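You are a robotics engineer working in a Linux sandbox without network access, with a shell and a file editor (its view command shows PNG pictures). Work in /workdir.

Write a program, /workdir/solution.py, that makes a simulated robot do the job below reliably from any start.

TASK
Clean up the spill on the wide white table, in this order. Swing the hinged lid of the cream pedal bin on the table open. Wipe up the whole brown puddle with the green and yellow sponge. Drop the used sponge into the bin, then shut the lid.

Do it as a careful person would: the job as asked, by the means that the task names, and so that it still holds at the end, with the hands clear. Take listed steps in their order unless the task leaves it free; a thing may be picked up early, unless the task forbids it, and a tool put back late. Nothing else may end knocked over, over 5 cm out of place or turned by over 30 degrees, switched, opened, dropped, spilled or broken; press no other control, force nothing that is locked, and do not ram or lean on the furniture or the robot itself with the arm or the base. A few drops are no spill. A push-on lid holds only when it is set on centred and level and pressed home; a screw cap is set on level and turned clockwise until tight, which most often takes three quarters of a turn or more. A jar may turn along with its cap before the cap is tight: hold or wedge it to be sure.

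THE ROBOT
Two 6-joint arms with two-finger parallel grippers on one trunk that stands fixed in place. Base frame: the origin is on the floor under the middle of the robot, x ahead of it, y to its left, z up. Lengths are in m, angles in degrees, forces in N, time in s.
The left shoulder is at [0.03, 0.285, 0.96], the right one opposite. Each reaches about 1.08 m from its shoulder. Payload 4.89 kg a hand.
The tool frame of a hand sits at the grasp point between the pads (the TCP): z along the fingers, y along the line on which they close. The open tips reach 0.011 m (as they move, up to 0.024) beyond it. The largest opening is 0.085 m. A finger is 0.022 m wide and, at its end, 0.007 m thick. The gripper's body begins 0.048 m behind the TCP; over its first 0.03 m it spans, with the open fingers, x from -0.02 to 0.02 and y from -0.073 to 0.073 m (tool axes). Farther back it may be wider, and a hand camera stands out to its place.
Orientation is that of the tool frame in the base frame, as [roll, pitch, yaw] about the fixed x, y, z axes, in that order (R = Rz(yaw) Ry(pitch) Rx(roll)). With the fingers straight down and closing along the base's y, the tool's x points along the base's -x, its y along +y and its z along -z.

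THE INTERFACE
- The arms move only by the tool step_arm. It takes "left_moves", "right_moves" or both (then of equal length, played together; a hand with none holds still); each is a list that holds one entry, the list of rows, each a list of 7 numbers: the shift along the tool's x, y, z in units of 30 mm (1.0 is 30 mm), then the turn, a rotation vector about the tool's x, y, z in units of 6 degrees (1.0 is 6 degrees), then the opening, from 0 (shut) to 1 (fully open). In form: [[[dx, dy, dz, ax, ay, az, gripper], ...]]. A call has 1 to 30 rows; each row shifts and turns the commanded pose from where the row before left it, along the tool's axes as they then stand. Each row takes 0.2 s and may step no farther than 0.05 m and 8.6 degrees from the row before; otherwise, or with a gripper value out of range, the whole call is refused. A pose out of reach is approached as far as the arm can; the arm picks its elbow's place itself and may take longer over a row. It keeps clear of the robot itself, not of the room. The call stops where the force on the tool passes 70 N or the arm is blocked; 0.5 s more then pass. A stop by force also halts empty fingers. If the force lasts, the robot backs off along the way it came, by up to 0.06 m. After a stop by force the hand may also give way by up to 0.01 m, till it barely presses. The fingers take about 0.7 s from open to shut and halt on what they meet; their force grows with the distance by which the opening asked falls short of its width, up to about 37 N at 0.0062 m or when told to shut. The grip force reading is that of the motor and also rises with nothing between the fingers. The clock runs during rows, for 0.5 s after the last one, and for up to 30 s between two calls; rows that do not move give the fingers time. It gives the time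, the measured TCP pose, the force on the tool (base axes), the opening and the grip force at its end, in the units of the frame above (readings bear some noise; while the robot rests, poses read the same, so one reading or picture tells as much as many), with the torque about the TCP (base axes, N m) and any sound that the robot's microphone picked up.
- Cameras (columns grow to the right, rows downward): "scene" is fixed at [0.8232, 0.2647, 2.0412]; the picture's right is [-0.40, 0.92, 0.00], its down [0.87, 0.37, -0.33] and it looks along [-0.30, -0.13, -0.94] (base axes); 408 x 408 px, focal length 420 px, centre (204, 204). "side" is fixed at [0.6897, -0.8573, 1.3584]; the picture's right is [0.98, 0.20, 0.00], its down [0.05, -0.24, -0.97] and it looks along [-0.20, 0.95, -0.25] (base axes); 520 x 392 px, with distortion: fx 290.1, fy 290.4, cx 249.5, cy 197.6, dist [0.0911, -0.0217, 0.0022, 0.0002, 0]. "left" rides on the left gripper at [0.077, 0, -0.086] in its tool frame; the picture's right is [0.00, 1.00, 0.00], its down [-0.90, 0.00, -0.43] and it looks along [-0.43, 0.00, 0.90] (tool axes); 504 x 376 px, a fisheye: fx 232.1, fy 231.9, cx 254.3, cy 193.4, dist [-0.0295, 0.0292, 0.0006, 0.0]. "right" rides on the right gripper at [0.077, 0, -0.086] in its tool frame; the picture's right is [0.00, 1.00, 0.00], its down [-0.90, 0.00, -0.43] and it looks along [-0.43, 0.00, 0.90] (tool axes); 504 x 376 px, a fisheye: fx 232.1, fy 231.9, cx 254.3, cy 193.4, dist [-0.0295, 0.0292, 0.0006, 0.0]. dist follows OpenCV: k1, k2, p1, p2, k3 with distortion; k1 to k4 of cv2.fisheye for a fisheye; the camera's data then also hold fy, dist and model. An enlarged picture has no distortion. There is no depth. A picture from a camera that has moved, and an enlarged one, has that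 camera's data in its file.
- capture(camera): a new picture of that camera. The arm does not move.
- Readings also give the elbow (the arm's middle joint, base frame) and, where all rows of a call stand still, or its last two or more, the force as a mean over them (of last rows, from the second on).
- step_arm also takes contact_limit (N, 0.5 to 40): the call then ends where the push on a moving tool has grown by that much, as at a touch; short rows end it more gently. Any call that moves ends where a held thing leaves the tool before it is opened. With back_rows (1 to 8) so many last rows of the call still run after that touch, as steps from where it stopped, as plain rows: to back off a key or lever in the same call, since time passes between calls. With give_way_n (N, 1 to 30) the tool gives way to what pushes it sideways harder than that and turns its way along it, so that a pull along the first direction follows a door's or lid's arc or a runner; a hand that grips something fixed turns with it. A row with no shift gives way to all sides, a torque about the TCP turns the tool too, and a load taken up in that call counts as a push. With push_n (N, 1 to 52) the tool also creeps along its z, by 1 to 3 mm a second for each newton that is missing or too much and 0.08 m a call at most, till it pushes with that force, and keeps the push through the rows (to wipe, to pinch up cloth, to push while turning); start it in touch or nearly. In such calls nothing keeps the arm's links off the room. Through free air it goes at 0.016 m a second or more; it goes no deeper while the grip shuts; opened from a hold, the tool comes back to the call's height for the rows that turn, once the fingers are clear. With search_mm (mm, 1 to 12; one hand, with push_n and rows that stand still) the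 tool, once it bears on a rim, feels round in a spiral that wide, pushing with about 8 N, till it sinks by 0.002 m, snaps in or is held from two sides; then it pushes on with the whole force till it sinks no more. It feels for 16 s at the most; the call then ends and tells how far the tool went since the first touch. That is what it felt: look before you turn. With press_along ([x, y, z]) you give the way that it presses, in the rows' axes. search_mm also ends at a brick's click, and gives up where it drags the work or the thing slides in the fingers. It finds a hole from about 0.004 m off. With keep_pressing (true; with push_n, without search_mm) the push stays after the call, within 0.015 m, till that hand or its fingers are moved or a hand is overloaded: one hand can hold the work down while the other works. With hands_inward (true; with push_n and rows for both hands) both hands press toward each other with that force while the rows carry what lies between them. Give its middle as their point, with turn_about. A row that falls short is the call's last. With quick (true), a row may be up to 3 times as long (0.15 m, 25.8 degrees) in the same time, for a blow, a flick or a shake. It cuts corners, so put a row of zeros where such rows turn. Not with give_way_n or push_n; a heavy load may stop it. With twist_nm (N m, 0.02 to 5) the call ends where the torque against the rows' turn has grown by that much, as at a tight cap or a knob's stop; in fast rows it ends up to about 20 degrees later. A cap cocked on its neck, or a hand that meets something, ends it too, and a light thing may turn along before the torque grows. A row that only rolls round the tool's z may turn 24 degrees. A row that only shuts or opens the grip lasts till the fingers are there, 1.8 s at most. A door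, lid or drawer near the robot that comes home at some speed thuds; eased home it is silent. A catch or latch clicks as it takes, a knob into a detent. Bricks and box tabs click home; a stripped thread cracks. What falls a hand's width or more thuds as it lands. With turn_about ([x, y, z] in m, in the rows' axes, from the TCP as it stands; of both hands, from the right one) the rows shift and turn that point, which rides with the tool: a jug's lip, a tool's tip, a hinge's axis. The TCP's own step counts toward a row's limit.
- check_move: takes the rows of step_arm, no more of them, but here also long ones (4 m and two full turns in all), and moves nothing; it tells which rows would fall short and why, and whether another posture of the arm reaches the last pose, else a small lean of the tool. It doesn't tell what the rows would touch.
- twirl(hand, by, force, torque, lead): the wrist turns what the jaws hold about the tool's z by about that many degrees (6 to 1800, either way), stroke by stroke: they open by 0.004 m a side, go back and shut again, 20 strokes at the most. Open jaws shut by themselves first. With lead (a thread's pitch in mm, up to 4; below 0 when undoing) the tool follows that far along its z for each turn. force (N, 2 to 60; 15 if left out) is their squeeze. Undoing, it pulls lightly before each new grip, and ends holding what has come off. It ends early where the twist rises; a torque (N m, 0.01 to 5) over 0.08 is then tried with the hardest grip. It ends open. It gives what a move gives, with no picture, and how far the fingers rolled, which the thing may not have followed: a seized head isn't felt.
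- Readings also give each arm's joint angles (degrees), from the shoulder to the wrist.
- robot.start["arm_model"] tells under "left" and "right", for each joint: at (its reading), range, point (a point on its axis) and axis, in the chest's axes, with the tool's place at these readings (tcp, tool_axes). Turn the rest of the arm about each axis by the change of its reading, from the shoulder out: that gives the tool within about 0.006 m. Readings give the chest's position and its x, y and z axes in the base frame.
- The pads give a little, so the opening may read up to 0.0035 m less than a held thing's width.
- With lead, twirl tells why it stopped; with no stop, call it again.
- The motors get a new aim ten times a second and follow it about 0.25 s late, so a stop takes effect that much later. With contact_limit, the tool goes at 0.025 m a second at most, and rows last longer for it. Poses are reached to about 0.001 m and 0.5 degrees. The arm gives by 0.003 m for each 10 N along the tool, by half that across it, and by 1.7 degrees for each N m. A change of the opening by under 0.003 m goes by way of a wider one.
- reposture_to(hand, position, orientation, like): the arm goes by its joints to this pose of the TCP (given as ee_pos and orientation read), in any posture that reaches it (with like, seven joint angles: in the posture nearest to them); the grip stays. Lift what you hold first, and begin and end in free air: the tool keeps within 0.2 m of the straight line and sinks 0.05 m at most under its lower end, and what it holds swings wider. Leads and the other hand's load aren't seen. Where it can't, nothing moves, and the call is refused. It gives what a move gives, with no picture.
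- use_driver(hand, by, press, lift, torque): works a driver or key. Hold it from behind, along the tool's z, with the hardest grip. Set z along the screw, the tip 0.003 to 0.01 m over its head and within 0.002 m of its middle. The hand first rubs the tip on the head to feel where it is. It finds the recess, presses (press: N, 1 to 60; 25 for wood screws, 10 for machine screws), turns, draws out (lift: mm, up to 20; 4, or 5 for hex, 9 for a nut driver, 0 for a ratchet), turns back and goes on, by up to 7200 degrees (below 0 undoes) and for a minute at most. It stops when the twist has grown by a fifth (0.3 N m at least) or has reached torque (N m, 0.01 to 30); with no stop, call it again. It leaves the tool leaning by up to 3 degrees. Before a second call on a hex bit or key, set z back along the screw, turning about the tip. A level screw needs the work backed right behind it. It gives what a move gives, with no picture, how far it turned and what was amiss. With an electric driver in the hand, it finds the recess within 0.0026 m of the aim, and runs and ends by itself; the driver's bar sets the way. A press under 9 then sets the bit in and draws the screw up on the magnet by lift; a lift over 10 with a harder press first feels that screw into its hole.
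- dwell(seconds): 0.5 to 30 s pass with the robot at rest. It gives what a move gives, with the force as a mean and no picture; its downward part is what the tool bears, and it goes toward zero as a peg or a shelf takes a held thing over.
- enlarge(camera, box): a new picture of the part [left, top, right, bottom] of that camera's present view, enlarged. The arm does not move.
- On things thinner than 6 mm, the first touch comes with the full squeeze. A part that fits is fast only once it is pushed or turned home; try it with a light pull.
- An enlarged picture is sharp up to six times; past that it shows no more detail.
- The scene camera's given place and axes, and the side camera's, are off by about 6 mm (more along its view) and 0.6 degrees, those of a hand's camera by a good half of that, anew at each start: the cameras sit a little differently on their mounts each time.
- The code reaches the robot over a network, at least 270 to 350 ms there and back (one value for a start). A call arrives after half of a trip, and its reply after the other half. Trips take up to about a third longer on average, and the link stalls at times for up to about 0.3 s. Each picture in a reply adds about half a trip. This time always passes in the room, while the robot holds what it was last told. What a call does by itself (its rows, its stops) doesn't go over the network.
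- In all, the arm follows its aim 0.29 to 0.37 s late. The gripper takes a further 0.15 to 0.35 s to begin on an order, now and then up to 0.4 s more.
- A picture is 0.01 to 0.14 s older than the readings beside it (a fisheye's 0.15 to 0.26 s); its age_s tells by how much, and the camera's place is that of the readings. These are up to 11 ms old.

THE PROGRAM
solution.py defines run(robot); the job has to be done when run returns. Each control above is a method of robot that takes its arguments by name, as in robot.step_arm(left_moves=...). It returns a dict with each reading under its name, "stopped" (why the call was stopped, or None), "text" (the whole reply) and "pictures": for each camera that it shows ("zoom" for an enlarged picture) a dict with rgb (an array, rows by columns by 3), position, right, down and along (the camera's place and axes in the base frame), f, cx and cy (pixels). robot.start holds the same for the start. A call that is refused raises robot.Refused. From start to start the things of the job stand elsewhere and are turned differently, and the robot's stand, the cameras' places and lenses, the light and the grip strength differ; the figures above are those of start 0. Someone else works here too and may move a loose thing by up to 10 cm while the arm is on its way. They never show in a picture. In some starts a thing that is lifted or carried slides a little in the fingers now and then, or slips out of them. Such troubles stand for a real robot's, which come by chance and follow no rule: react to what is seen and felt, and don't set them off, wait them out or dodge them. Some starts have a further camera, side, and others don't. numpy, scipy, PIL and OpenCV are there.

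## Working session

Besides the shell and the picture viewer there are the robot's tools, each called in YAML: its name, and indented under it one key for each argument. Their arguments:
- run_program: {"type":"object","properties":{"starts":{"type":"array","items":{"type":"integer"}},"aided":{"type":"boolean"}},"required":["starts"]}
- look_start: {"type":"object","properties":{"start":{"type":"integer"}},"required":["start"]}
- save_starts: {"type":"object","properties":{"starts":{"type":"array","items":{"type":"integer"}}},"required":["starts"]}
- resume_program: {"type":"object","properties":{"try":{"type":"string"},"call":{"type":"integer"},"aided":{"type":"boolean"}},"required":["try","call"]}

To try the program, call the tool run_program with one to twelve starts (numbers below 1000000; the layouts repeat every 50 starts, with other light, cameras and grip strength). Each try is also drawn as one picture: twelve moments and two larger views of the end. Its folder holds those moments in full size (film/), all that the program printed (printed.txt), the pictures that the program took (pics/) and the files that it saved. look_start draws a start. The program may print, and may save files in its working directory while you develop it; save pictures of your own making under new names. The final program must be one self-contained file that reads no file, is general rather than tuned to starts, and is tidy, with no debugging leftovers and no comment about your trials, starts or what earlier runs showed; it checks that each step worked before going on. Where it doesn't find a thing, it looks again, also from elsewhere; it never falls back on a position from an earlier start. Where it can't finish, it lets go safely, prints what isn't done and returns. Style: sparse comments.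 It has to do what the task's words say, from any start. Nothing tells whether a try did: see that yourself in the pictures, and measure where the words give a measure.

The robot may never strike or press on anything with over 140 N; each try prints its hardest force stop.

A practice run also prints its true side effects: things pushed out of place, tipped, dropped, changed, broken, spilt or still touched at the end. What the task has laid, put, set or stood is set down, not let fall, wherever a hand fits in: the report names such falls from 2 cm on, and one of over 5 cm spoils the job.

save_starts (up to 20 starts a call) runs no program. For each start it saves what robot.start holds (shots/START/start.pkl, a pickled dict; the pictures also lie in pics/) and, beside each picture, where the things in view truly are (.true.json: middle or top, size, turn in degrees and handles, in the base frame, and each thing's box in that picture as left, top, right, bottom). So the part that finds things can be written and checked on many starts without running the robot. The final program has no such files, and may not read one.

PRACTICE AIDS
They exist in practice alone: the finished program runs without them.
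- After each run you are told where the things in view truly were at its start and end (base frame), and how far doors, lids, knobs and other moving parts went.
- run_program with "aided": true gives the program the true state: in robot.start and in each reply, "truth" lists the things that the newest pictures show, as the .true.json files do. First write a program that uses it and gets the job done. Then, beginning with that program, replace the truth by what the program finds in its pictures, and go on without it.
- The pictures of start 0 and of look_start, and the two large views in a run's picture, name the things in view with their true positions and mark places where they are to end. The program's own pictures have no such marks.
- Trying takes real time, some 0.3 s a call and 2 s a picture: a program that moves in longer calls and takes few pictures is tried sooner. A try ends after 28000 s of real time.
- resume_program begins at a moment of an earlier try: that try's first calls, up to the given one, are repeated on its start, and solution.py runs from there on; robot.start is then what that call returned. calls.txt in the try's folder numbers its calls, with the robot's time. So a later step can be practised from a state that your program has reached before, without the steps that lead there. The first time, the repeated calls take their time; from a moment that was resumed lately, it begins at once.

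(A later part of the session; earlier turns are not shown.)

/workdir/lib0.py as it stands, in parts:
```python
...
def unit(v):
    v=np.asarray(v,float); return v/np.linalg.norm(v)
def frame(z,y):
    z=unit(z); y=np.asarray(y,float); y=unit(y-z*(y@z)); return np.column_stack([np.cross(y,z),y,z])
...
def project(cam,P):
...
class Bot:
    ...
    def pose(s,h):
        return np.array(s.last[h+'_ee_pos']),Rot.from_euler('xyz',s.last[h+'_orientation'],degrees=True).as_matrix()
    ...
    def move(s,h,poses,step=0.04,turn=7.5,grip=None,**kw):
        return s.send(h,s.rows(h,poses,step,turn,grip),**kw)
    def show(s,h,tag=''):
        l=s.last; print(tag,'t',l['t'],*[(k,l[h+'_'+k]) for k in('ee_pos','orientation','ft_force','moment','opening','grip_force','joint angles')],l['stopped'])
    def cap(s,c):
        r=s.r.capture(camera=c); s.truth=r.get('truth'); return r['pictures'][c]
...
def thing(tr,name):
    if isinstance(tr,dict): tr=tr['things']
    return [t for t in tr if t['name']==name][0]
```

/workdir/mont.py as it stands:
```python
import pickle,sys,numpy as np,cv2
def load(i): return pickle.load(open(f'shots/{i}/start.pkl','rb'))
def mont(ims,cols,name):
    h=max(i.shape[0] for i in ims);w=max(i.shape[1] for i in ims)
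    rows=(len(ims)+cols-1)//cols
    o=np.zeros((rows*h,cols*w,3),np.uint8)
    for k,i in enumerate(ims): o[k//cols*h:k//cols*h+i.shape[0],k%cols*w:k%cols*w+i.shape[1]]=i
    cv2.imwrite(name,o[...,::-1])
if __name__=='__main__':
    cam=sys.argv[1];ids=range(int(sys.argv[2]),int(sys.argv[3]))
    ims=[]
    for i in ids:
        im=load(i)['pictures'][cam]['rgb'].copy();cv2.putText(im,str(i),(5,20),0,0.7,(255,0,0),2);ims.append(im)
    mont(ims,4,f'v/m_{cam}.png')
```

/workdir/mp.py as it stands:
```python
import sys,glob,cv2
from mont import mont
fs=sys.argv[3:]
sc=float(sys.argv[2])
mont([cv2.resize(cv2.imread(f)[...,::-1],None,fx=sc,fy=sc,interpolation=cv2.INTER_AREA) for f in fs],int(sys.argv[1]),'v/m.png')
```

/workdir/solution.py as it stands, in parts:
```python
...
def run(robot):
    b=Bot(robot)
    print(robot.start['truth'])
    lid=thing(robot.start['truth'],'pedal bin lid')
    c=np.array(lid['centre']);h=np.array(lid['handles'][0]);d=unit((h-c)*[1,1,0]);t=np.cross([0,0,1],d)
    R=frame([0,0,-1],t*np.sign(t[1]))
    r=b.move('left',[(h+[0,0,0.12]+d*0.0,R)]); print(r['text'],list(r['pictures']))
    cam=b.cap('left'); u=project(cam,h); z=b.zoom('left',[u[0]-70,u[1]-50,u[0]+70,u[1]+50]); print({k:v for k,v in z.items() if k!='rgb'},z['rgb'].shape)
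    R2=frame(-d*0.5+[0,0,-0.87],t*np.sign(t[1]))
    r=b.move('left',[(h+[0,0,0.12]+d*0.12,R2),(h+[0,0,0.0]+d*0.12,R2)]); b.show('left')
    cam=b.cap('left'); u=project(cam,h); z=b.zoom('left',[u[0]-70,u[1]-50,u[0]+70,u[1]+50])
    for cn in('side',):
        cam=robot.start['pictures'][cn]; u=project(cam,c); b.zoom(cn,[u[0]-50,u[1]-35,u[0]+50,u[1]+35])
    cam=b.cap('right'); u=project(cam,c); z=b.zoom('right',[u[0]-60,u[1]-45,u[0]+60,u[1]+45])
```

View /workdir/v/m.png

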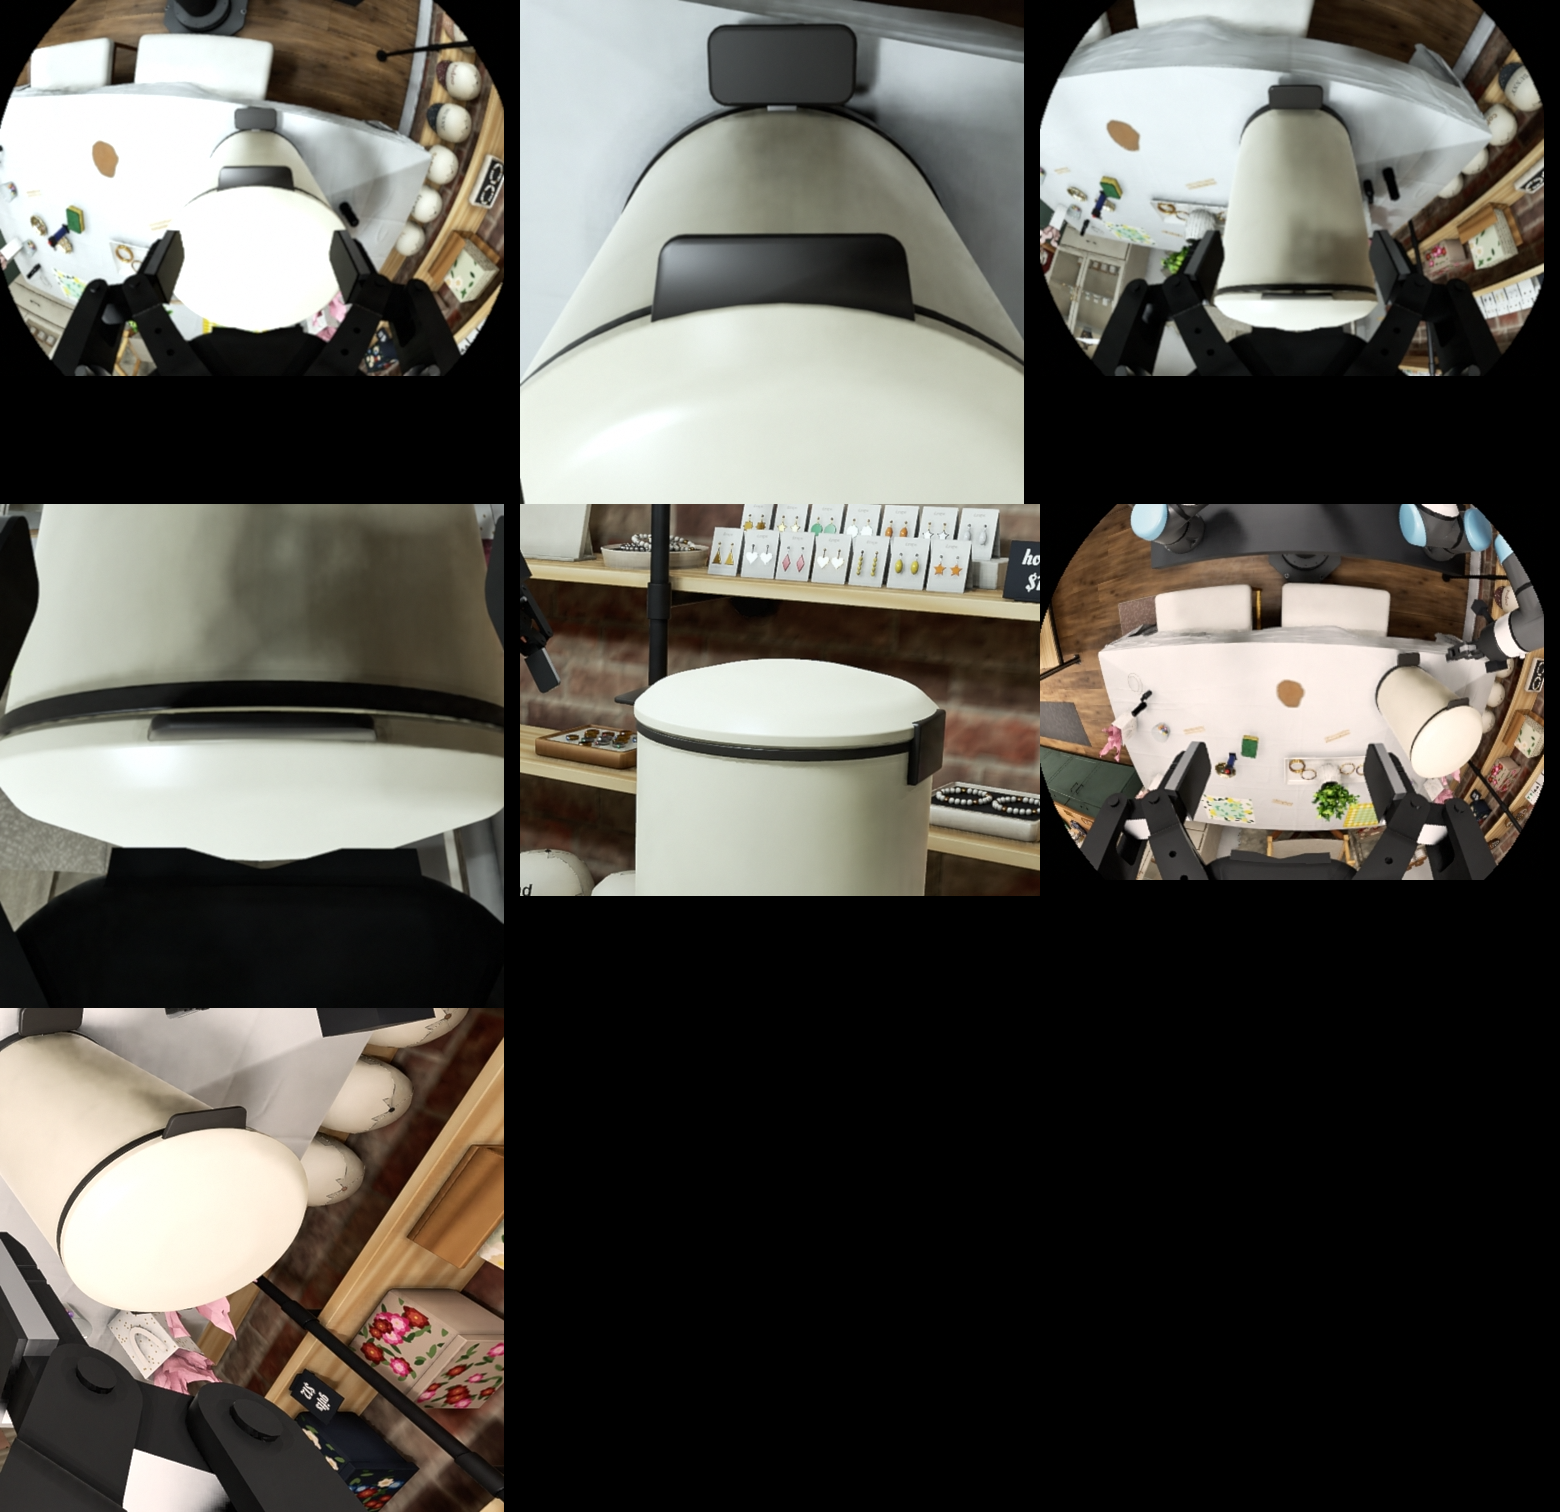

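```bash
cd /workdir; cat > kin.py <<'E'
import numpy as np
from lib0 import *
Z=np.array([0,0,1.0])
SIDE={'left':1,'right':-1}
L1,L2,OFF,L4,L5=0.425,0.392,0.134,0.1,0.242
LO=np.array([-170,-95,2,-66,-170,-175.]);HI=np.array([170,112,164,273,170,175.])
def base(h): return np.array([0.06,0.42*SIDE[h],0.96])
def dot(a,b): return (a*b).sum(-1)
def ik(h,p,R):
    s=SIDE[h]; zt=R[...,2]; xt=R[...,0]
    W=p-L5*zt-base(h)
    with np.errstate(invalid='ignore'):
        psi=np.arctan2(W[...,1],W[...,0])+s*np.arcsin(OFF/np.hypot(W[...,0],W[...,1]))
        u=np.stack([np.cos(psi),np.sin(psi),0*psi],-1); v=np.cross(Z,u)
        a=np.cross(zt,v); a/=np.linalg.norm(a,axis=-1,keepdims=True)
        P=W-L4*a; r,z=dot(P,u),P[...,2]
        el=np.arccos((r*r+z*z-L1*L1-L2*L2)/(2*L1*L2))
        sh=np.arctan2(r,z)-np.arctan2(L2*np.sin(el),L1+L2*np.cos(el))
        phi=np.arctan2(-a[...,2],dot(a,u))
        q=np.degrees(np.stack([-s*psi,sh,el,sh+el-phi,np.arccos(-s*dot(zt,v)),-s*np.arctan2(dot(np.cross(-a,xt),zt),dot(-a,xt))],-1))
    q[...,3]=(q[...,3]+76)%360-76
    return q
def fk(h,q):
    s=SIDE[h]; q=np.radians(np.asarray(q,float)); c=lambda x:np.cos(x)[...,None]; n=lambda x:np.sin(x)[...,None]
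    psi=-s*q[...,0]; u=np.stack([np.cos(psi),np.sin(psi),0*psi],-1); v=np.cross(Z,u)
    E=base(h)+L1*(n(q[...,1])*u+c(q[...,1])*Z); f=q[...,1]+q[...,2]
    P=E+L2*(n(f)*u+c(f)*Z); phi=f-q[...,3]; a=c(phi)*u-n(phi)*Z
    W=P-s*OFF*v+L4*a; zt=-s*c(q[...,4])*v+n(q[...,4])*np.cross(v,a)
    xt=-a*c(q[...,5])+s*n(q[...,5])*np.cross(zt,a)
    return W+L5*zt,np.stack([xt,np.cross(zt,xt),zt],-1),(E,P,W,v,a)
if __name__=='__main__':
    for h,p,o,q in [('left',[0.4018,0.3339,1.0954],[179.7,30.4,-171.0],[-7.4,-39.7,134.6,125.3,91.1,1.3]),('left',[0.3149,0.2271,1.4447],[-180,0,-180],[12.4,-7.5,46.3,38.8,90,12.4]),('right',[0.3785,-0.0847,1.4443],[180,0,180],[29.6,15.1,21.1,36.2,90,29.6])]:
        R=Rot.from_euler('xyz',o,degrees=True).as_matrix(); print(ik(h,np.array(p),R).round(1),q); pp,RR,_=fk(h,q); print(pp-p,np.abs(RR-R).max())
    import json
    def ray(cam,u,v): return (u-cam['cx'])/cam['f']*np.array(cam['right'])+(v-cam['cy'])/cam['f']*np.array(cam['down'])+np.array(cam['along'])
    cam=json.load(open('runs/003_start37/pics/003_zoom.json'))
    c=np.array([0.654,0.374]);d=unit([-0.988,-0.15]);t=np.array([-d[1],d[0]])
    for nm,u,v,z in[('tabL',132,320,1.098),('tabR',395,320,1.098),('front',262,234,1.098),('rim',262,303,1.104),('pedL',189,65,0.79),('pedR',337,65,.79),('pedF',262,25,.79),('pedB',262,105,.79)]:
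        r=ray(cam,u,v);P=np.array(cam['position'])+r*(z-cam['position'][2])/r[2]; print(nm,((P[:2]-c)@d).round(4),((P[:2]-c)@t).round(4))
E
python3 kin.py
python3 - <<'E'
import json,cv2,numpy as np
from lib0 import *
# lamp location: scene views
import pickle
for i in (3,12,8,6,7): print(i,pickle.load(open(f'shots/{i}/start.pkl','rb'))['pictures']['side']['position'])
E
```

```text
[ -7.4 -39.7 134.6 125.3  91.1   1.4] [-7.4, -39.7, 134.6, 125.3, 91.1, 1.3]
[-8.97690501e-05  3.97724521e-05  2.49115861e-05] 0.0014016527839466053
[12.3 -7.5 46.4 38.8 90.  12.3] [12.4, -7.5, 46.3, 38.8, 90, 12.4]
[-0.00028813 -0.00028063  0.00016455] 1.2246467991473532e-16
[29.6 15.1 21.2 36.3 90.  29.6] [29.6, 15.1, 21.1, 36.2, 90, 29.6]
[-0.00016987 -0.00035086  0.00035431] 1.2246467991473532e-16
tabL 0.1174 0.0356
tabR 0.1173 -0.0402
front 0.1433 -0.0018
rim 0.1253 -0.0018
pedL 0.1506 0.0418
pedR 0.1506 -0.051
pedF 0.1741 -0.0039
pedB 0.1262 -0.004
3 [ 1.2486 -0.691   1.5842]
12 [ 1.4474 -0.3069  1.4462]
8 [ 0.6504 -1.2029  1.4157]
6 [ 1.2602 -0.4882  1.5261]
7 [ 1.2929 -0.574   1.4435]
```

View /workdir/runs/003_start37/film.png

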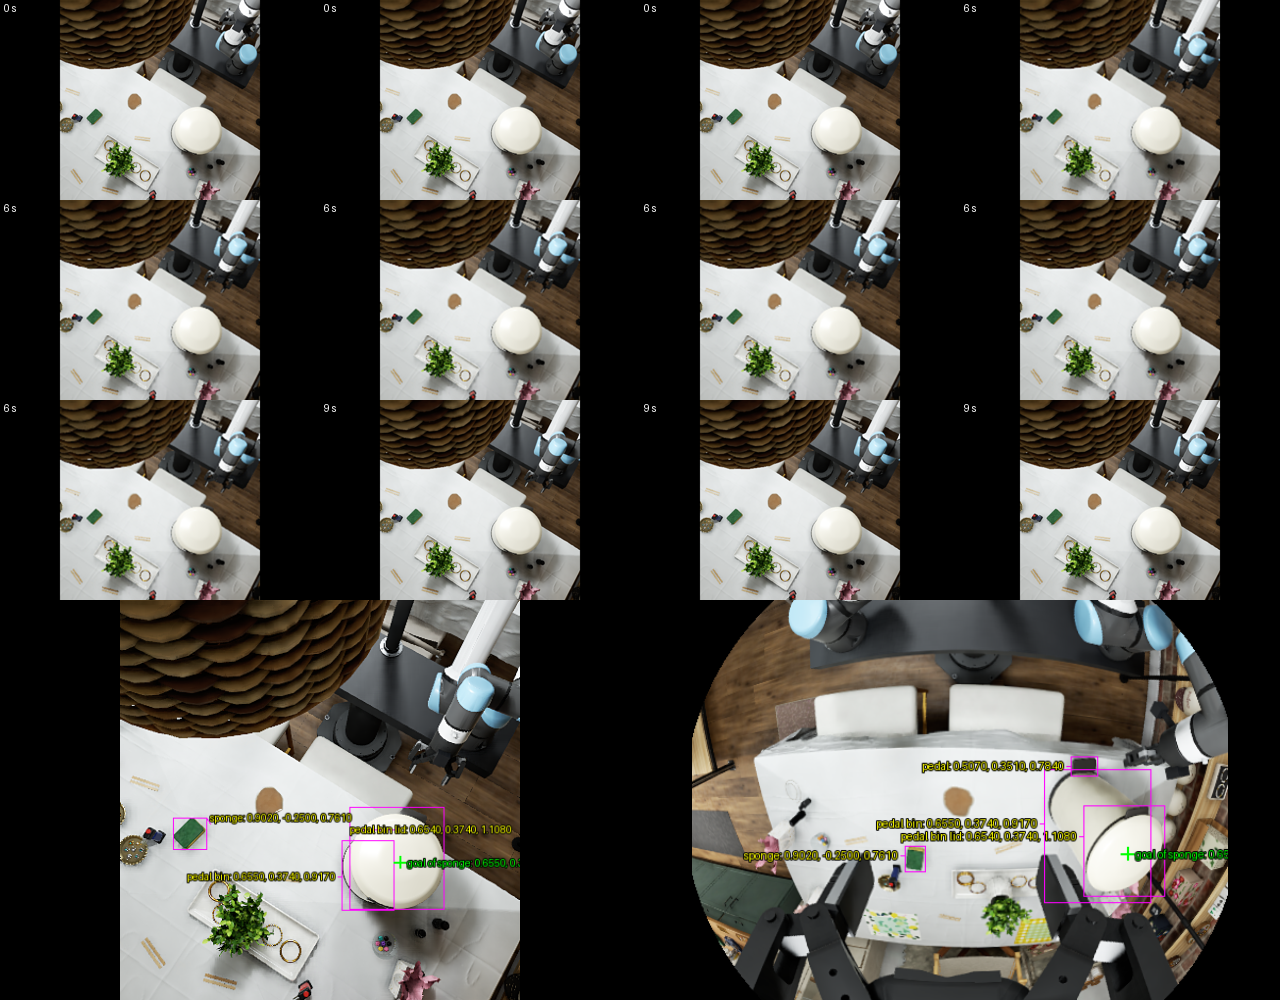

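```bash
cd /workdir; cat > /tmp/lamp.py <<'E'
import sys; sys.path.insert(0,'/workdir')
from mont import load
import numpy as np
from scipy.optimize import least_squares
pts={0:[(0,99),(60,90),(120,58),(165,5)],1:[(0,168),(100,173),(180,140),(240,75)],4:[(0,252),(100,247),(200,200),(260,125)],13:[(150,25),(210,110),(300,153),(400,160)],10:[(65,50),(130,150),(250,195),(400,195)],8:[(60,235),(130,248),(230,210)],7:[(0,112),(100,100),(190,40)],5:[(0,165),(80,120),(125,40)]}
O=[];D=[]
for i,l in pts.items():
    c=load(i)['pictures']['scene']
    for u,v in l: O.append(c['position']);D.append((u-c['cx'])/c['f']*c['right']+(v-c['cy'])/c['f']*c['down']+c['along'])
O=np.array(O);D=np.array(D)
def f(x):
    P=O+D*((x[2]-O[:,2])/D[:,2])[:,None]; return (np.hypot(P[:,0]-x[0],P[:,1]-x[1])-x[3])/(O[:,2]-x[2])*.4
r=least_squares(f,[.6,-.15,1.75,.2]);print(r.x,np.abs(r.fun).mean())
E
python3 /tmp/lamp.py
cat > feas.py <<'E'
from kin import *
import itertools
def lidframe(c,th,beta):
    d=np.array([np.cos(np.radians(th)),np.sin(np.radians(th)),0]);t=np.cross(Z,d)
    piv=np.array([*c,1.094])-0.126*d
    b=np.radians(beta)[...,None]
    return piv,np.cos(b)*d+np.sin(b)*Z,t+0*b,-np.sin(b)*d+np.cos(b)*Z
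def cage(c,th,beta,al,flip):
    piv,r,t,n=lidframe(c,th,beta)
    a=np.radians(al); z=-np.cos(a)*r+np.sin(a)*t; y=n*flip; x=np.cross(y,z)
    p=piv+r*0.275-t*np.sin(a)*0.035+n*0.002
    return p,np.stack([x,y,z],-1)
B=np.linspace(0,94,12)
def margin(q):
    if np.isnan(q).any(): return -99
    m=np.minimum(q-LO,HI-q).min(0); m[4]=min(q[:,4].min(),170-q[:,4].max()); 
    if np.abs(np.diff(q,axis=0)).max()>40: return -50
    return m.min()
for c in [(0.6,0.1),(0.6,0.3),(0.6,0.48),(0.7,0.15),(0.7,0.35),(0.79,0.2),(0.79,0.42)]:
    print(c)
    for th in range(-180,180,20):
        o=[]
        for h in('left','right'):
            for al in(-90,-75,-60,-45,-30,0,30,45,60,75,90):
                for fl in(1,-1):
                    p,R=cage(c,th,B,al,fl); m=margin(ik(h,p,R))
                    out=R[0,:,0]@lidframe(c,th,B)[1][0]
                    if m>0 and (out>-0.75): o.append((round(m),h[0],al,'out' if out>0 else 'in'))
        print('  ',th,sorted(o)[::-1][:4])
E
python3 feas.py | cut -c1-120 | awk 'NR<=57 || NR>114'
```

```text
[ 0.5932778  -0.0551168   1.78529654  0.20046973] 0.02229249254913142
(0.6, 0.1)
   -180 [(17, 'r', -75, 'out'), (17, 'l', 60, 'out'), (7, 'r', -60, 'out')]
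   -160 [(22, 'l', 45, 'out'), (22, 'l', 45, 'in'), (19, 'l', 60, 'out'), (17, 'l', 75, 'out')]
   -140 [(33, 'l', 45, 'out'), (33, 'l', 45, 'in'), (28, 'l', 60, 'out'), (20, 'l', 75, 'out')]
   -120 [(15, 'l', 60, 'out'), (12, 'l', 45, 'out'), (12, 'l', 45, 'in'), (4, 'l', 75, 'out')]
   -100 [(16, 'r', 75, 'out'), (2, 'l', 30, 'in')]
   -80 [(19, 'r', 60, 'out'), (10, 'r', 45, 'out'), (10, 'r', 45, 'in'), (7, 'r', 75, 'out')]
   -60 [(16, 'r', 45, 'in'), (7, 'r', 45, 'out'), (3, 'r', 60, 'out')]
   -40 [(16, 'r', 30, 'in'), (1, 'r', 30, 'out')]
   -20 []
   0 [(19, 'l', -75, 'out'), (8, 'l', -90, 'out'), (3, 'r', 75, 'out')]
   20 [(23, 'l', -45, 'out'), (23, 'l', -45, 'in'), (21, 'l', -60, 'out'), (7, 'l', -75, 'out')]
   40 [(32, 'l', -30, 'in'), (20, 'l', -45, 'in'), (17, 'l', -30, 'out'), (17, 'l', -45, 'out')]
   60 [(19, 'l', -30, 'in')]
   80 [(11, 'l', -45, 'out'), (11, 'l', -45, 'in'), (9, 'l', -60, 'out'), (1, 'l', -75, 'out')]
   100 [(21, 'l', -45, 'out'), (21, 'l', -45, 'in'), (18, 'l', -60, 'out'), (15, 'l', -30, 'out')]
   120 [(20, 'l', -60, 'out'), (10, 'l', -75, 'out'), (2, 'r', -45, 'in'), (1, 'r', -45, 'out')]
   140 [(24, 'r', -45, 'in'), (20, 'r', -45, 'out'), (14, 'r', -60, 'out'), (7, 'r', -30, 'out')]
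   160 [(34, 'r', -60, 'out'), (28, 'r', -45, 'out'), (28, 'r', -45, 'in'), (18, 'r', -75, 'out')]
(0.6, 0.3)
   -180 []
   -160 [(11, 'l', 90, 'out'), (10, 'l', 75, 'out')]
   -140 [(23, 'l', 30, 'out'), (23, 'l', 30, 'in'), (13, 'l', 45, 'out'), (13, 'l', 45, 'in')]
   -120 [(29, 'l', 45, 'out'), (29, 'l', 45, 'in'), (23, 'l', 60, 'out'), (16, 'l', 75, 'out')]
   -100 [(20, 'l', 60, 'out'), (16, 'l', 0, 'out'), (8, 'l', 75, 'out'), (7, 'l', 45, 'out')]
   -80 [(8, 'l', 0, 'out'), (6, 'l', 30, 'in'), (0, 'l', 60, 'out')]
   -60 [(18, 'l', 30, 'in'), (10, 'l', 30, 'out'), (7, 'l', 45, 'out'), (7, 'l', 45, 'in')]
   -40 [(9, 'l', 60, 'out')]
   -20 [(7, 'l', 75, 'out')]
   0 [(24, 'l', -90, 'out'), (22, 'l', -75, 'out')]
   20 [(32, 'l', -60, 'out'), (23, 'l', -75, 'out'), (11, 'l', -90, 'out')]
   40 [(36, 'l', -45, 'out'), (36, 'l', -45, 'in'), (30, 'l', -30, 'out'), (30, 'l', -30, 'in')]
   60 [(35, 'l', -30, 'in'), (24, 'l', -45, 'in'), (19, 'l', 0, 'in'), (16, 'l', -45, 'out')]
   80 [(23, 'l', -30, 'in'), (20, 'l', 0, 'out'), (11, 'l', -45, 'in')]
   100 [(12, 'l', -60, 'out'), (11, 'l', -30, 'in'), (3, 'l', -75, 'out')]
   120 [(8, 'l', -45, 'out'), (8, 'l', -45, 'in'), (8, 'l', -75, 'out'), (5, 'l', -60, 'out')]
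   140 [(16, 'r', -45, 'in'), (9, 'l', -60, 'out'), (8, 'l', -75, 'out'), (7, 'r', -45, 'out')]
   160 [(13, 'r', -60, 'out'), (6, 'r', -75, 'out')]
(0.6, 0.48)
   -180 []
   -160 []
   -140 [(11, 'l', 90, 'out'), (10, 'l', 75, 'out'), (3, 'l', 30, 'out'), (3, 'l', 30, 'in')]
   -120 [(23, 'l', 30, 'out'), (23, 'l', 30, 'in'), (13, 'l', 45, 'out'), (13, 'l', 45, 'in')]
   -100 [(29, 'l', 45, 'out'), (29, 'l', 45, 'in'), (23, 'l', 60, 'out'), (16, 'l', 75, 'out')]
   -80 [(19, 'l', 60, 'out'), (17, 'l', 0, 'out'), (8, 'l', 75, 'out'), (5, 'l', 45, 'out')]
   -60 [(13, 'l', 0, 'in'), (7, 'l', 30, 'in'), (0, 'l', 60, 'out')]
   -40 [(21, 'l', 30, 'in'), (11, 'l', 30, 'out'), (8, 'l', 45, 'out'), (8, 'l', 45, 'in')]
   -20 [(10, 'l', 60, 'out')]
   0 [(11, 'l', -90, 'out'), (8, 'l', 75, 'out')]
   20 [(29, 'l', -75, 'out'), (24, 'l', -90, 'out')]
   40 [(32, 'l', -60, 'out'), (23, 'l', -75, 'out'), (16, 'l', -45, 'out'), (16, 'l', -45, 'in')]
   60 [(36, 'l', -30, 'out'), (36, 'l', -30, 'in'), (36, 'l', -45, 'out'), (36, 'l', -45, 'in')]
   80 [(35, 'l', -30, 'in'), (26, 'l', 0, 'out'), (24, 'l', -45, 'in'), (14, 'l', -30, 'out')]
   100 [(24, 'l', -30, 'in'), (23, 'l', 0, 'out'), (12, 'l', -45, 'in')]
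   120 [(13, 'l', -60, 'out'), (12, 'l', -30, 'in'), (4, 'l', -75, 'out')]
   140 [(6, 'l', -75, 'out'), (2, 'l', -60, 'out')]
   160 [(8, 'l', -60, 'out'), (7, 'l', -75, 'out')]
(0.79, 0.42)
   -180 []
   -160 []
   -140 [(16, 'l', 75, 'out')]
   -120 [(32, 'l', 60, 'out'), (27, 'l', 45, 'out'), (27, 'l', 45, 'in'), (24, 'l', 75, 'out')]
   -100 [(29, 'l', 45, 'in'), (25, 'l', 45, 'out'), (18, 'l', 60, 'out'), (11, 'l', 30, 'out')]
   -80 [(6, 'l', 45, 'out'), (6, 'l', 45, 'in'), (2, 'l', 60, 'out')]
   -60 []
   -40 []
   -20 []
   0 []
   20 []
   40 []
   60 [(9, 'l', -60, 'out')]
   80 [(20, 'l', -30, 'in'), (6, 'l', -30, 'out')]
   100 [(11, 'l', -45, 'in'), (3, 'l', -45, 'out'), (0, 'l', -60, 'out')]
   120 [(30, 'l', -45, 'in'), (23, 'l', -45, 'out'), (16, 'l', -60, 'out'), (5, 'l', -75, 'out')]
   140 [(19, 'l', -75, 'out'), (15, 'l', -60, 'out')]
   160 []
```

```bash
cd /workdir; cat > build.sh <<'E'
#!/bin/bash
# concatenate development files into solution.py
python3 - "$@" <<'P'
import sys,re
o=''
for f in sys.argv[1:]:
    t=open(f).read().split("if __name__==")[0]
    o+=re.sub(r'^from (lib0|kin|feas) import \*\n','',t,flags=re.M)+'\n'
open('solution.py','w').write(o)
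P
E
chmod +x build.sh
cat > e2.py <<'E'
def lidframe(c,th,beta):
    d=np.array([np.cos(np.radians(th)),np.sin(np.radians(th)),0]);t=np.cross(Z,d)
    piv=np.array([*c,1.094])-0.126*d
    b=np.radians(np.asarray(beta,float))[...,None]
    return piv,np.cos(b)*d+np.sin(b)*Z,t+0*b,-np.sin(b)*d+np.cos(b)*Z
def cage(c,th,beta,al,flip,back=0,dn=0):
    piv,r,t,n=lidframe(c,th,beta)
    a=np.radians(al); z=-np.cos(a)*r+np.sin(a)*t; y=n*flip; x=np.cross(y,z)
    tip=piv+r*(0.126+0.139)-t*np.sin(a)*0.024+n*(0.002+dn)
    return tip-z*(0.024+back),np.stack([x,y,z],-1)
def jmove(b,h,p,R,**kw):
    q0=ik(h,*b.pose(h));q1=ik(h,p,R);n=int(np.abs(q1-q0).max()/4)+2
    P,RR,_=fk(h,q0+np.linspace(0,1,n+1)[1:,None]*(q1-q0))
    return b.move(h,list(zip(P,RR)),step=0.048,turn=8.4,**kw)
def run(robot):
    b=Bot(robot)
    lid=thing(robot.start['truth'],'pedal bin lid')
    c=np.array(thing(robot.start['truth'],'pedal bin')['centre'][:2]);hd=np.array(lid['handles'][0])
    th=np.degrees(np.arctan2(*(hd[:2]-c)[::-1])); al=60
    fl=1 if cage(c,th,0,al,1)[1][:,0]@lidframe(c,th,0)[1]>0 else -1
    b.move('right',[([0.45,-0.3,1.25],b.pose('right')[1])])
    def rep(tag):
        b.show('left',tag); 
        try: print('   lid',thing(b.last['truth'],'pedal bin lid')['now'],[l for l in b.last['text'].split('\n') if 'sound' in l or 'hear' in l or 'mic' in l])
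        except Exception as e: print('   ',e)
    def now():
        b.cap('right'); print('   LID',thing(b.truth,'pedal bin lid')['now'],thing(b.truth,'pedal bin')['centre'])
    jmove(b,'left',*cage(c,th,0,al,fl,0.08),grip=0.3); rep('pre')
    b.move('left',[cage(c,th,0,al,fl)],step=0.015,contact_limit=6); rep('in'); b.cap('left')
    for a0,a1 in((0,15),(15,40)):
        b.move('left',[cage(c,th,x,al,fl) for x in np.linspace(a0,a1,8)[1:]]+[cage(c,th,a1,al,fl)]*3); rep(f'{a1}'); now()
    b.move('left',[cage(c,th,x,al,fl) for x in np.linspace(40,25,8)[1:]]+[cage(c,th,25,al,fl)]*3); rep('25'); now()
    for a0,a1 in((25,60),(60,75),(75,85),(85,92)):
        b.move('left',[cage(c,th,x,al,fl) for x in np.linspace(a0,a1,8)[1:]]+[cage(c,th,a1,al,fl)]*3); rep(f'{a1}'); now()
    b.cap('left')
    b.move('left',[cage(c,th,92,al,fl,0.08)],step=0.015); rep('out'); b.cap('left'); robot.dwell(seconds=10); now()
    b.move('left',[cage(c,th,93,al,fl)],step=0.015,contact_limit=6); rep('in')
    for a0,a1 in((93,80),(80,60),(60,20),(20,0)):
        b.move('left',[cage(c,th,x,al,fl) for x in np.linspace(a0,a1,12)[1:]]+[cage(c,th,a1,al,fl)]*3); rep(f'{a1}'); now()
    print(b.last['text'])
    b.move('left',[cage(c,th,0,al,fl,0.08)],step=0.015); rep('out'); now()
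E
./build.sh lib0.py kin.py e2.py
```

```text
(no output)
```

run_program:
  starts: [14]
  aided: true

```text
start 14: the program ran to its end; ended at 83 s after 35 calls; force stops 0; side effects: sponge was laid on the spill, not wiped over it; picture: runs/004_start14/film.png
truly, at the start (base frame, m): pedal bin lid middle [0.626, 0.196, 1.108], turned to -0.0 degrees (shut 0.0, open 94.0); sponge middle [0.648, -0.281, 0.761]; pedal bin middle [0.627, 0.197, 0.917], turned -41.0 degrees
truly, at the end (base frame, m): pedal bin lid middle [0.627, 0.196, 1.108], turned to -0.0 degrees (shut 0.0, open 94.0); sponge middle [0.648, -0.281, 0.761]; pedal bin middle [0.627, 0.197, 0.917], turned -43.0 degrees; pedal middle [0.525, 0.087, 0.784], turned to -0.0 degrees (shut 0.0, open 6.0)
truly, parts that move: pedal bin lid turns from 0 (shut) to 94 (open) degrees: -0 at the start, -0 to 89.8 on the way, -0 at the end; pedal turns from 0 (shut) to 6 (open) degrees: -0 at the start, -0 to -0 on the way, -0 at the end
as much as was asked; the commanded pose now lies on the row's line, as far along as the tool got
   lid 89.5 []
80 t 66.6 ('ee_pos', [0.6483, 0.2856, 1.3673]) ('orientation', [-161.0, -58.3, -57.8]) ('ft_force', [0.8, 0.2, -0.4]) ('moment', [-0.01, 0.03, -0.01]) ('opening', 0.0259) ('grip_force', 0.2) ('joint angles', [-17.1, -8.6, 0.0, 93.5, 131.4, 46.2, 135.4]) None
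   lid 81.8 []
   LID 81.8 [0.627, 0.197, 0.917]
60 t 70.9 ('ee_pos', [0.5879, 0.2159, 1.334]) ('orientation', [-130.7, -48.8, -81.9]) ('ft_force', [-0.6, 0.3, 0.3]) ('moment', [-0.02, 0.05, -0.01]) ('opening', 0.0259) ('grip_force', 0.2) ('joint angles', [-3.8, -16.1, 0.0, 108.8, 154.2, 64.3, 133.3]) None
   lid 57.1 []
   LID 57.1 [0.627, 0.197, 0.917]
20 t 75.2 ('ee_pos', [0.505, 0.1249, 1.191]) ('orientation', [-100.5, -17.2, -99.7]) ('ft_force', [-0.5, 0.6, -1.2]) ('moment', [0.02, 0.03, 0.02]) ('opening', 0.0259) ('grip_force', 0.2) ('joint angles', [24.2, -3.6, 0.0, 133.2, 209.3, 101.2, 109.5]) None
   lid 17.2 []
   LID 17.2 [0.627, 0.197, 0.917]
0 t 79.5 ('ee_pos', [0.4988, 0.1109, 1.0963]) ('orientation', [-90.1, 0.1, -101.3]) ('ft_force', [-0.6, 0.2, 0.6]) ('moment', [0.02, 0.01, -0.01]) ('opening', 0.0259) ('grip_force', 0.0) ('joint angles', [28.5, 20.6, 0.0, 136.5, 247.0, 107.2, 90.0]) None
   lid -0.0 ['heard: thud']
   LID -0.0 [0.627, 0.197, 0.917]
t: 79.5
left_ee_pos: [0.4988, 0.1109, 1.0963]
left_orientation: [-90.1, 0.1, -101.3]
left_ft_force: [-0.6, 0.2, 0.6]
left_mean force: [-0.06, 0.52, 0.39]
left_moment: [0.02, 0.01, -0.01]
left_opening: 0.0259
left_grip_force: 0.0
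left_joint angles: [28.5, 20.6, 0.0, 136.5, 247.0, 107.2, 90.0]
left_elbow: [0.1879, 0.3442, 1.3594]
right_ee_pos: [0.45, -0.2995, 1.2513]
right_orientation: [179.9, 0.1, -180.0]
right_ft_force: [-0.4, 0.4, -0.4]
right_mean force: [0.08, 0.15, 0.06]
right_moment: [-0.01, -0.01, 0.0]
right_opening: 0.0851
right_grip_force: 0.1
right_joint angles: [-2.1, -12.1, 0.0, 84.6, 72.6, 89.9, -2.0]
right_elbow: [-0.0297, -0.4105, 1.3762]
left joints allow a turn about the tool's z of: [260.0, -80.0]
chest position: [0.0001, -0.0, 0.96]
chest axes: [[1.0, 0.0, 0.0001], [0.0, 1.0, 0.0], [-0.0001, 0.0, 1.0]]
heard: thud
out t 82.2 ('ee_pos', [0.4172, 0.1261, 1.0947]) ('orientation', [-90.0, 0.1, -100.9]) ('ft_force', [-0.1, -0.2, 0.5]) ('moment', [0.0, -0.01, 0.0]) ('opening', 0.0259) ('grip_force', 0.1) ('joint angles', [35.2, 16.4, 0.0, 145.7, 252.0, 114.3, 90.0]) None
   lid -0.0 []
   LID -0.0 [0.627, 0.197, 0.917]
```

```bash
cd /workdir; head -42 runs/004_start14/printed.txt | sed -e "s/('//g; s/',//g; s/)//g" | cut -c1-420; ls runs/004_start14/pics | grep png | tr '\n' ' '; python3 mp.py 3 1 $(ls runs/004_start14/pics/*left.png | grep -v 000_) $(ls runs/004_start14/pics/*right.png | sed -n '3p;8p;9p')
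```

```text
pre t 15.1 ee_pos [0.4183, 0.1251, 1.0944] orientation [-90.0, 0.1, -101.1] ft_force [0.1, -0.6, -0.1] moment [0.02, 0.02, -0.01] opening 0.0259 grip_force 0.0 joint angles [35.0, 16.5, 0.0, 145.6, 252.0, 113.8, 89.9] None
   lid -0.0 []
in t 19.2 ee_pos [0.496, 0.1103, 1.0977] orientation [-90.0, 0.1, -101.1] ft_force [0.6, 0.0, 0.9] moment [0.02, -0.01, 0.0] opening 0.0259 grip_force 0.1 joint angles [29.0, 20.3, 0.0, 136.7, 246.9, 107.9, 89.9] None
   lid -0.0 []
15 t 22.8 ee_pos [0.5026, 0.1194, 1.1674] orientation [-97.5, -13.1, -100.5] ft_force [-0.3, -0.8, -0.9] moment [-0.01, 0.03, 0.0] opening 0.0259 grip_force 0.1 joint angles [25.9, 2.0, 0.0, 134.8, 219.3, 103.6, 105.0] None
   lid 12.4 []
   LID 12.4 [0.626, 0.195, 0.917]
40 t 26.2 ee_pos [0.5385, 0.1603, 1.2738] orientation [-112.8, -34.0, -94.2] ft_force [0.3, 0.3, -0.8] moment [0.02, 0.0, -0.03] opening 0.0259 grip_force 0.2 joint angles [11.8, -15.6, 0.0, 122.3, 177.9, 84.7, 124.4] None
   lid 37.4 []
   LID 37.4 [0.626, 0.195, 0.917]
25 t 29.7 ee_pos [0.5148, 0.1305, 1.2128] orientation [-103.2, -21.4, -98.3] ft_force [-0.4, -0.4, -0.7] moment [0.01, 0.04, -0.03] opening 0.0259 grip_force 0.6 joint angles [22.0, -7.1, 0.0, 130.4, 200.9, 98.6, 113.8] None
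   lid 22.4 []
   LID 22.4 [0.626, 0.195, 0.917]
60 t 33.2 ee_pos [0.5901, 0.2159, 1.3358] orientation [-130.9, -48.7, -82.4] ft_force [-0.3, 0.0, 0.5] moment [0.01, 0.01, -0.01] opening 0.0259 grip_force 0.5 joint angles [-4.1, -15.8, 0.0, 108.2, 153.6, 63.7, 132.7] None
   lid 57.9 []
   LID 57.9 [0.626, 0.195, 0.917]
75 t 36.6 ee_pos [0.6326, 0.267, 1.3609] orientation [-151.8, -56.5, -65.2] ft_force [0.4, -0.2, 0.0] moment [0.0, 0.0, 0.0] opening 0.0259 grip_force 0.5 joint angles [-14.1, -11.0, 0.0, 97.5, 137.4, 50.7, 135.4] None
   lid 72.7 []
   LID 72.7 [0.626, 0.195, 0.917]
85 t 40.1 ee_pos [0.6638, 0.3024, 1.3697] orientation [-170.3, -59.7, -49.5] ft_force [0.8, -0.5, -0.4] moment [0.0, 0.0, -0.02] opening 0.0259 grip_force 0.1 joint angles [-19.4, -6.0, 0.0, 90.3, 127.2, 42.9, 136.2] None
   lid 82.7 []
   LID 82.7 [0.626, 0.195, 0.917]
92 t 43.6 ee_pos [0.6854, 0.3286, 1.3714] orientation [176.0, -59.9, -37.6] ft_force [1.1, 0.5, 0.2] moment [-0.04, 0.02, 0.0] opening 0.0259 grip_force 0.0 joint angles [-22.5, -2.2, 0.0, 85.1, 119.5, 38.5, 135.7] None
   lid 89.7 []
   LID 89.7 [0.626, 0.195, 0.917]
out t 46.9 ee_pos [0.6358, 0.3753, 1.4107] orientation [175.9, -60.0, -37.5] ft_force [-0.5, 0.0, -1.4] moment [-0.02, 0.0, -0.01] opening 0.0259 grip_force 0.1 joint angles [-31.0, -7.7, 0.0, 82.1, 101.0, 33.9, 123.5] None
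   lid 89.8 []
   LID 89.8 [0.626, 0.195, 0.917]
STOP stopped in row 6 (left hand: the force on the tool changed by as much as was asked; the commanded pose now lies on the row's line, as far along as the tool got
in t 62.9 ee_pos [0.6828, 0.335, 1.3756] orientation [174.7, -60.2, -36.5] ft_force [-0.9, -0.5, 0.1] moment [0.0, -0.01, 0.02] opening 0.0259 grip_force 0.0 joint angles [-23.5, -2.4, 0.0, 84.6, 117.5, 37.4, 134.8] stopped in row 6 (left hand: the force on the tool changed by as much as was asked; the commanded pose now lies on the row's line, as far along as the tool got
   lid 89.5 []
80 t 66.6 ee_pos [0.6483, 0.2856, 1.3673] orientation [-161.0, -58.3, -57.8] ft_force [0.8, 0.2, -0.4] moment [-0.01, 0.03, -0.01] opening 0.0259 grip_force 0.2 joint angles [-17.1, -8.6, 0.0, 93.5, 131.4, 46.2, 135.4] None
   lid 81.8 []
   LID 81.8 [0.627, 0.197, 0.917]
60 t 70.9 ee_pos [0.5879, 0.2159, 1.334] orientation [-130.7, -48.8, -81.9] ft_force [-0.6, 0.3, 0.3] moment [-0.02, 0.05, -0.01] opening 0.0259 grip_force 0.2 joint angles [-3.8, -16.1, 0.0, 108.8, 154.2, 64.3, 133.3] None
   lid 57.1 []
   LID 57.1 [0.627, 0.197, 0.917]
20 t 75.2 ee_pos [0.505, 0.1249, 1.191] orientation [-100.5, -17.2, -99.7] ft_force [-0.5, 0.6, -1.2] moment [0.02, 0.03, 0.02] opening 0.0259 grip_force 0.2 joint angles [24.2, -3.6, 0.0, 133.2, 209.3, 101.2, 109.5] None
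   lid 17.2 []
   LID 17.2 [0.627, 0.197, 0.917]
0 t 79.5 ee_pos [0.4988, 0.1109, 1.0963] orientation [-90.1, 0.1, -101.3] ft_force [-0.6, 0.2, 0.6] moment [0.02, 0.01, -0.01] opening 0.0259 grip_force 0.0 joint angles [28.5, 20.6, 0.0, 136.5, 247.0, 107.2, 90.0] None
   lid -0.0 ['heard: thud']
000_left.png 000_right.png 000_scene.png 000_side.png 007_left.png 010_right.png 012_right.png 015_right.png 017_right.png 020_right.png 022_right.png 025_right.png 026_left.png 028_left.png 031_right.png 035_right.png 037_right.png 040_right.png 042_right.png 045_right.png 
```

View /workdir/v/m.png

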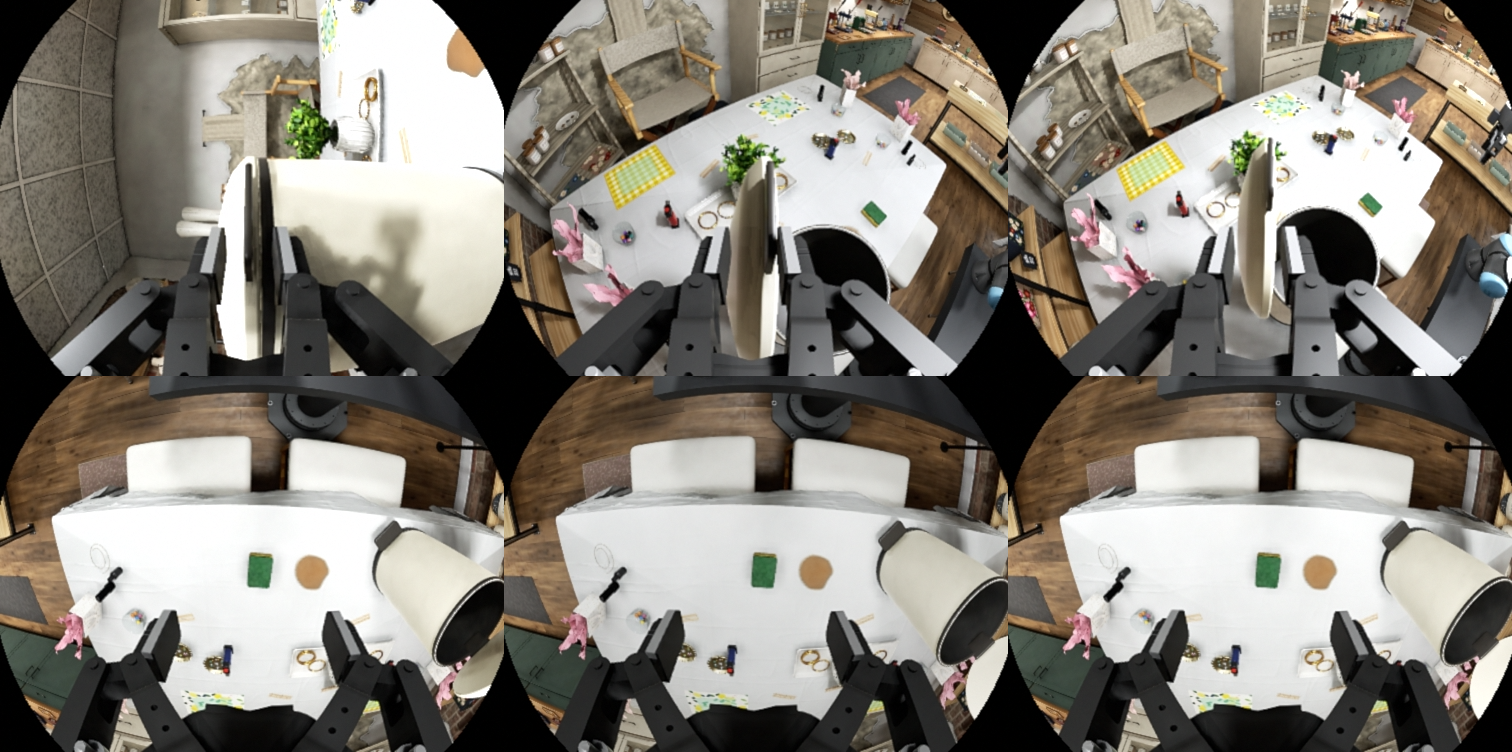

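```bash
cd /workdir; cat >> lib0.py <<'E'
def ortho(cam,c,half,res,z):
    n=int(2*half/res); g=(np.arange(n)-n/2+.5)*res
    X,Y=np.meshgrid(c[0]+g,c[1]+g,indexing='ij'); P=np.stack([X,Y,X*0+z],-1)
    uv=project(cam,P).astype(np.float32)
    return cv2.remap(cam['rgb'],uv[...,0]-.5,uv[...,1]-.5,cv2.INTER_LINEAR),P
E
cat > e3.py <<'E'
def down(y): return frame([0,0,-1],[y[0],y[1],0])
def puddle(cam,c,half=0.2):
    im,P=ortho(cam,c,half,0.001,0.745); f=im.astype(float)+1
    m=((f[...,0]/f[...,2]>1.35)&(f[...,0]/f[...,1]>1.12)&(f[...,0]>110)).astype(np.uint8)
    n,l,st,_=cv2.connectedComponentsWithStats(m)
    if n<2: return im,P[:0,0]
    return im,P[l==1+st[1:,4].argmax()]
def run(robot):
    b=Bot(robot); h='right'
    def rep(tag): b.show(h,tag); print('    ',[l for l in b.last['text'].split('\n') if 'heard' in l or 'mean' in l and h in l])
    sp=thing(robot.start['truth'],'sponge'); c=np.array(sp['centre']);k=np.array(sp['corners'])[:,:2]
    e=[k[1]-k[0],k[2]-k[1]];print([np.linalg.norm(x) for x in e]); w=unit(min(e,key=np.linalg.norm)); w=w*np.sign(w[1])
    R0=down([0,1])
    b.move(h,[([0.55,-0.15,1.0],R0)]); cam=b.cap(h); im,pp=puddle(cam,[0.65,-0.1],0.15); pc=pp.mean(0); print('puddle',pc,len(pp),pp.min(0),pp.max(0))
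    cv2.imwrite('o0.png',ortho(cam,pc,0.15,0.001,0.745)[0][...,::-1])
    R=down(w)
    b.move(h,[([c[0],c[1],0.84],R)]); b.cap(h)
    b.move(h,[([c[0],c[1],0.778],R)],step=0.015); rep('down')
    b.move(h,[b.pose(h)],grip=0); rep('grip'); b.cap(h)
    b.move(h,[([c[0],c[1],0.86],R)]); rep('up'); b.cap(h)
    def look(n):
        p,_=b.pose(h); b.move(h,[([p[0],p[1],0.9],R0),([pc[0]+0.08,pc[1],0.95],R0)]); cam=b.cap(h); im,pp=puddle(cam,pc,0.15); print('left',len(pp)); cv2.imwrite(f'o{n}.png',im[...,::-1])
        print(thing(b.truth,'sponge'))
    look(1)
    for n,(off,F) in enumerate([(-0.04,3),(-0.04,8),(0.02,8),(0.0,8)]):
        s=pc+[off,-0.09,0]
        b.move(h,[([s[0],s[1],0.88],R0),([s[0],s[1],0.79],R0)])
        b.move(h,[([s[0],s[1],0.765],R0)],step=0.003,contact_limit=2); rep('touch')
        p,_=b.pose(h)
        b.move(h,[(p+[0,0.17,0],R0)],step=0.012,push_n=F); rep('wiped'); b.cap(h)
        look(2+n)
E
./build.sh lib0.py kin.py e3.py
```

```text
(no output)
```

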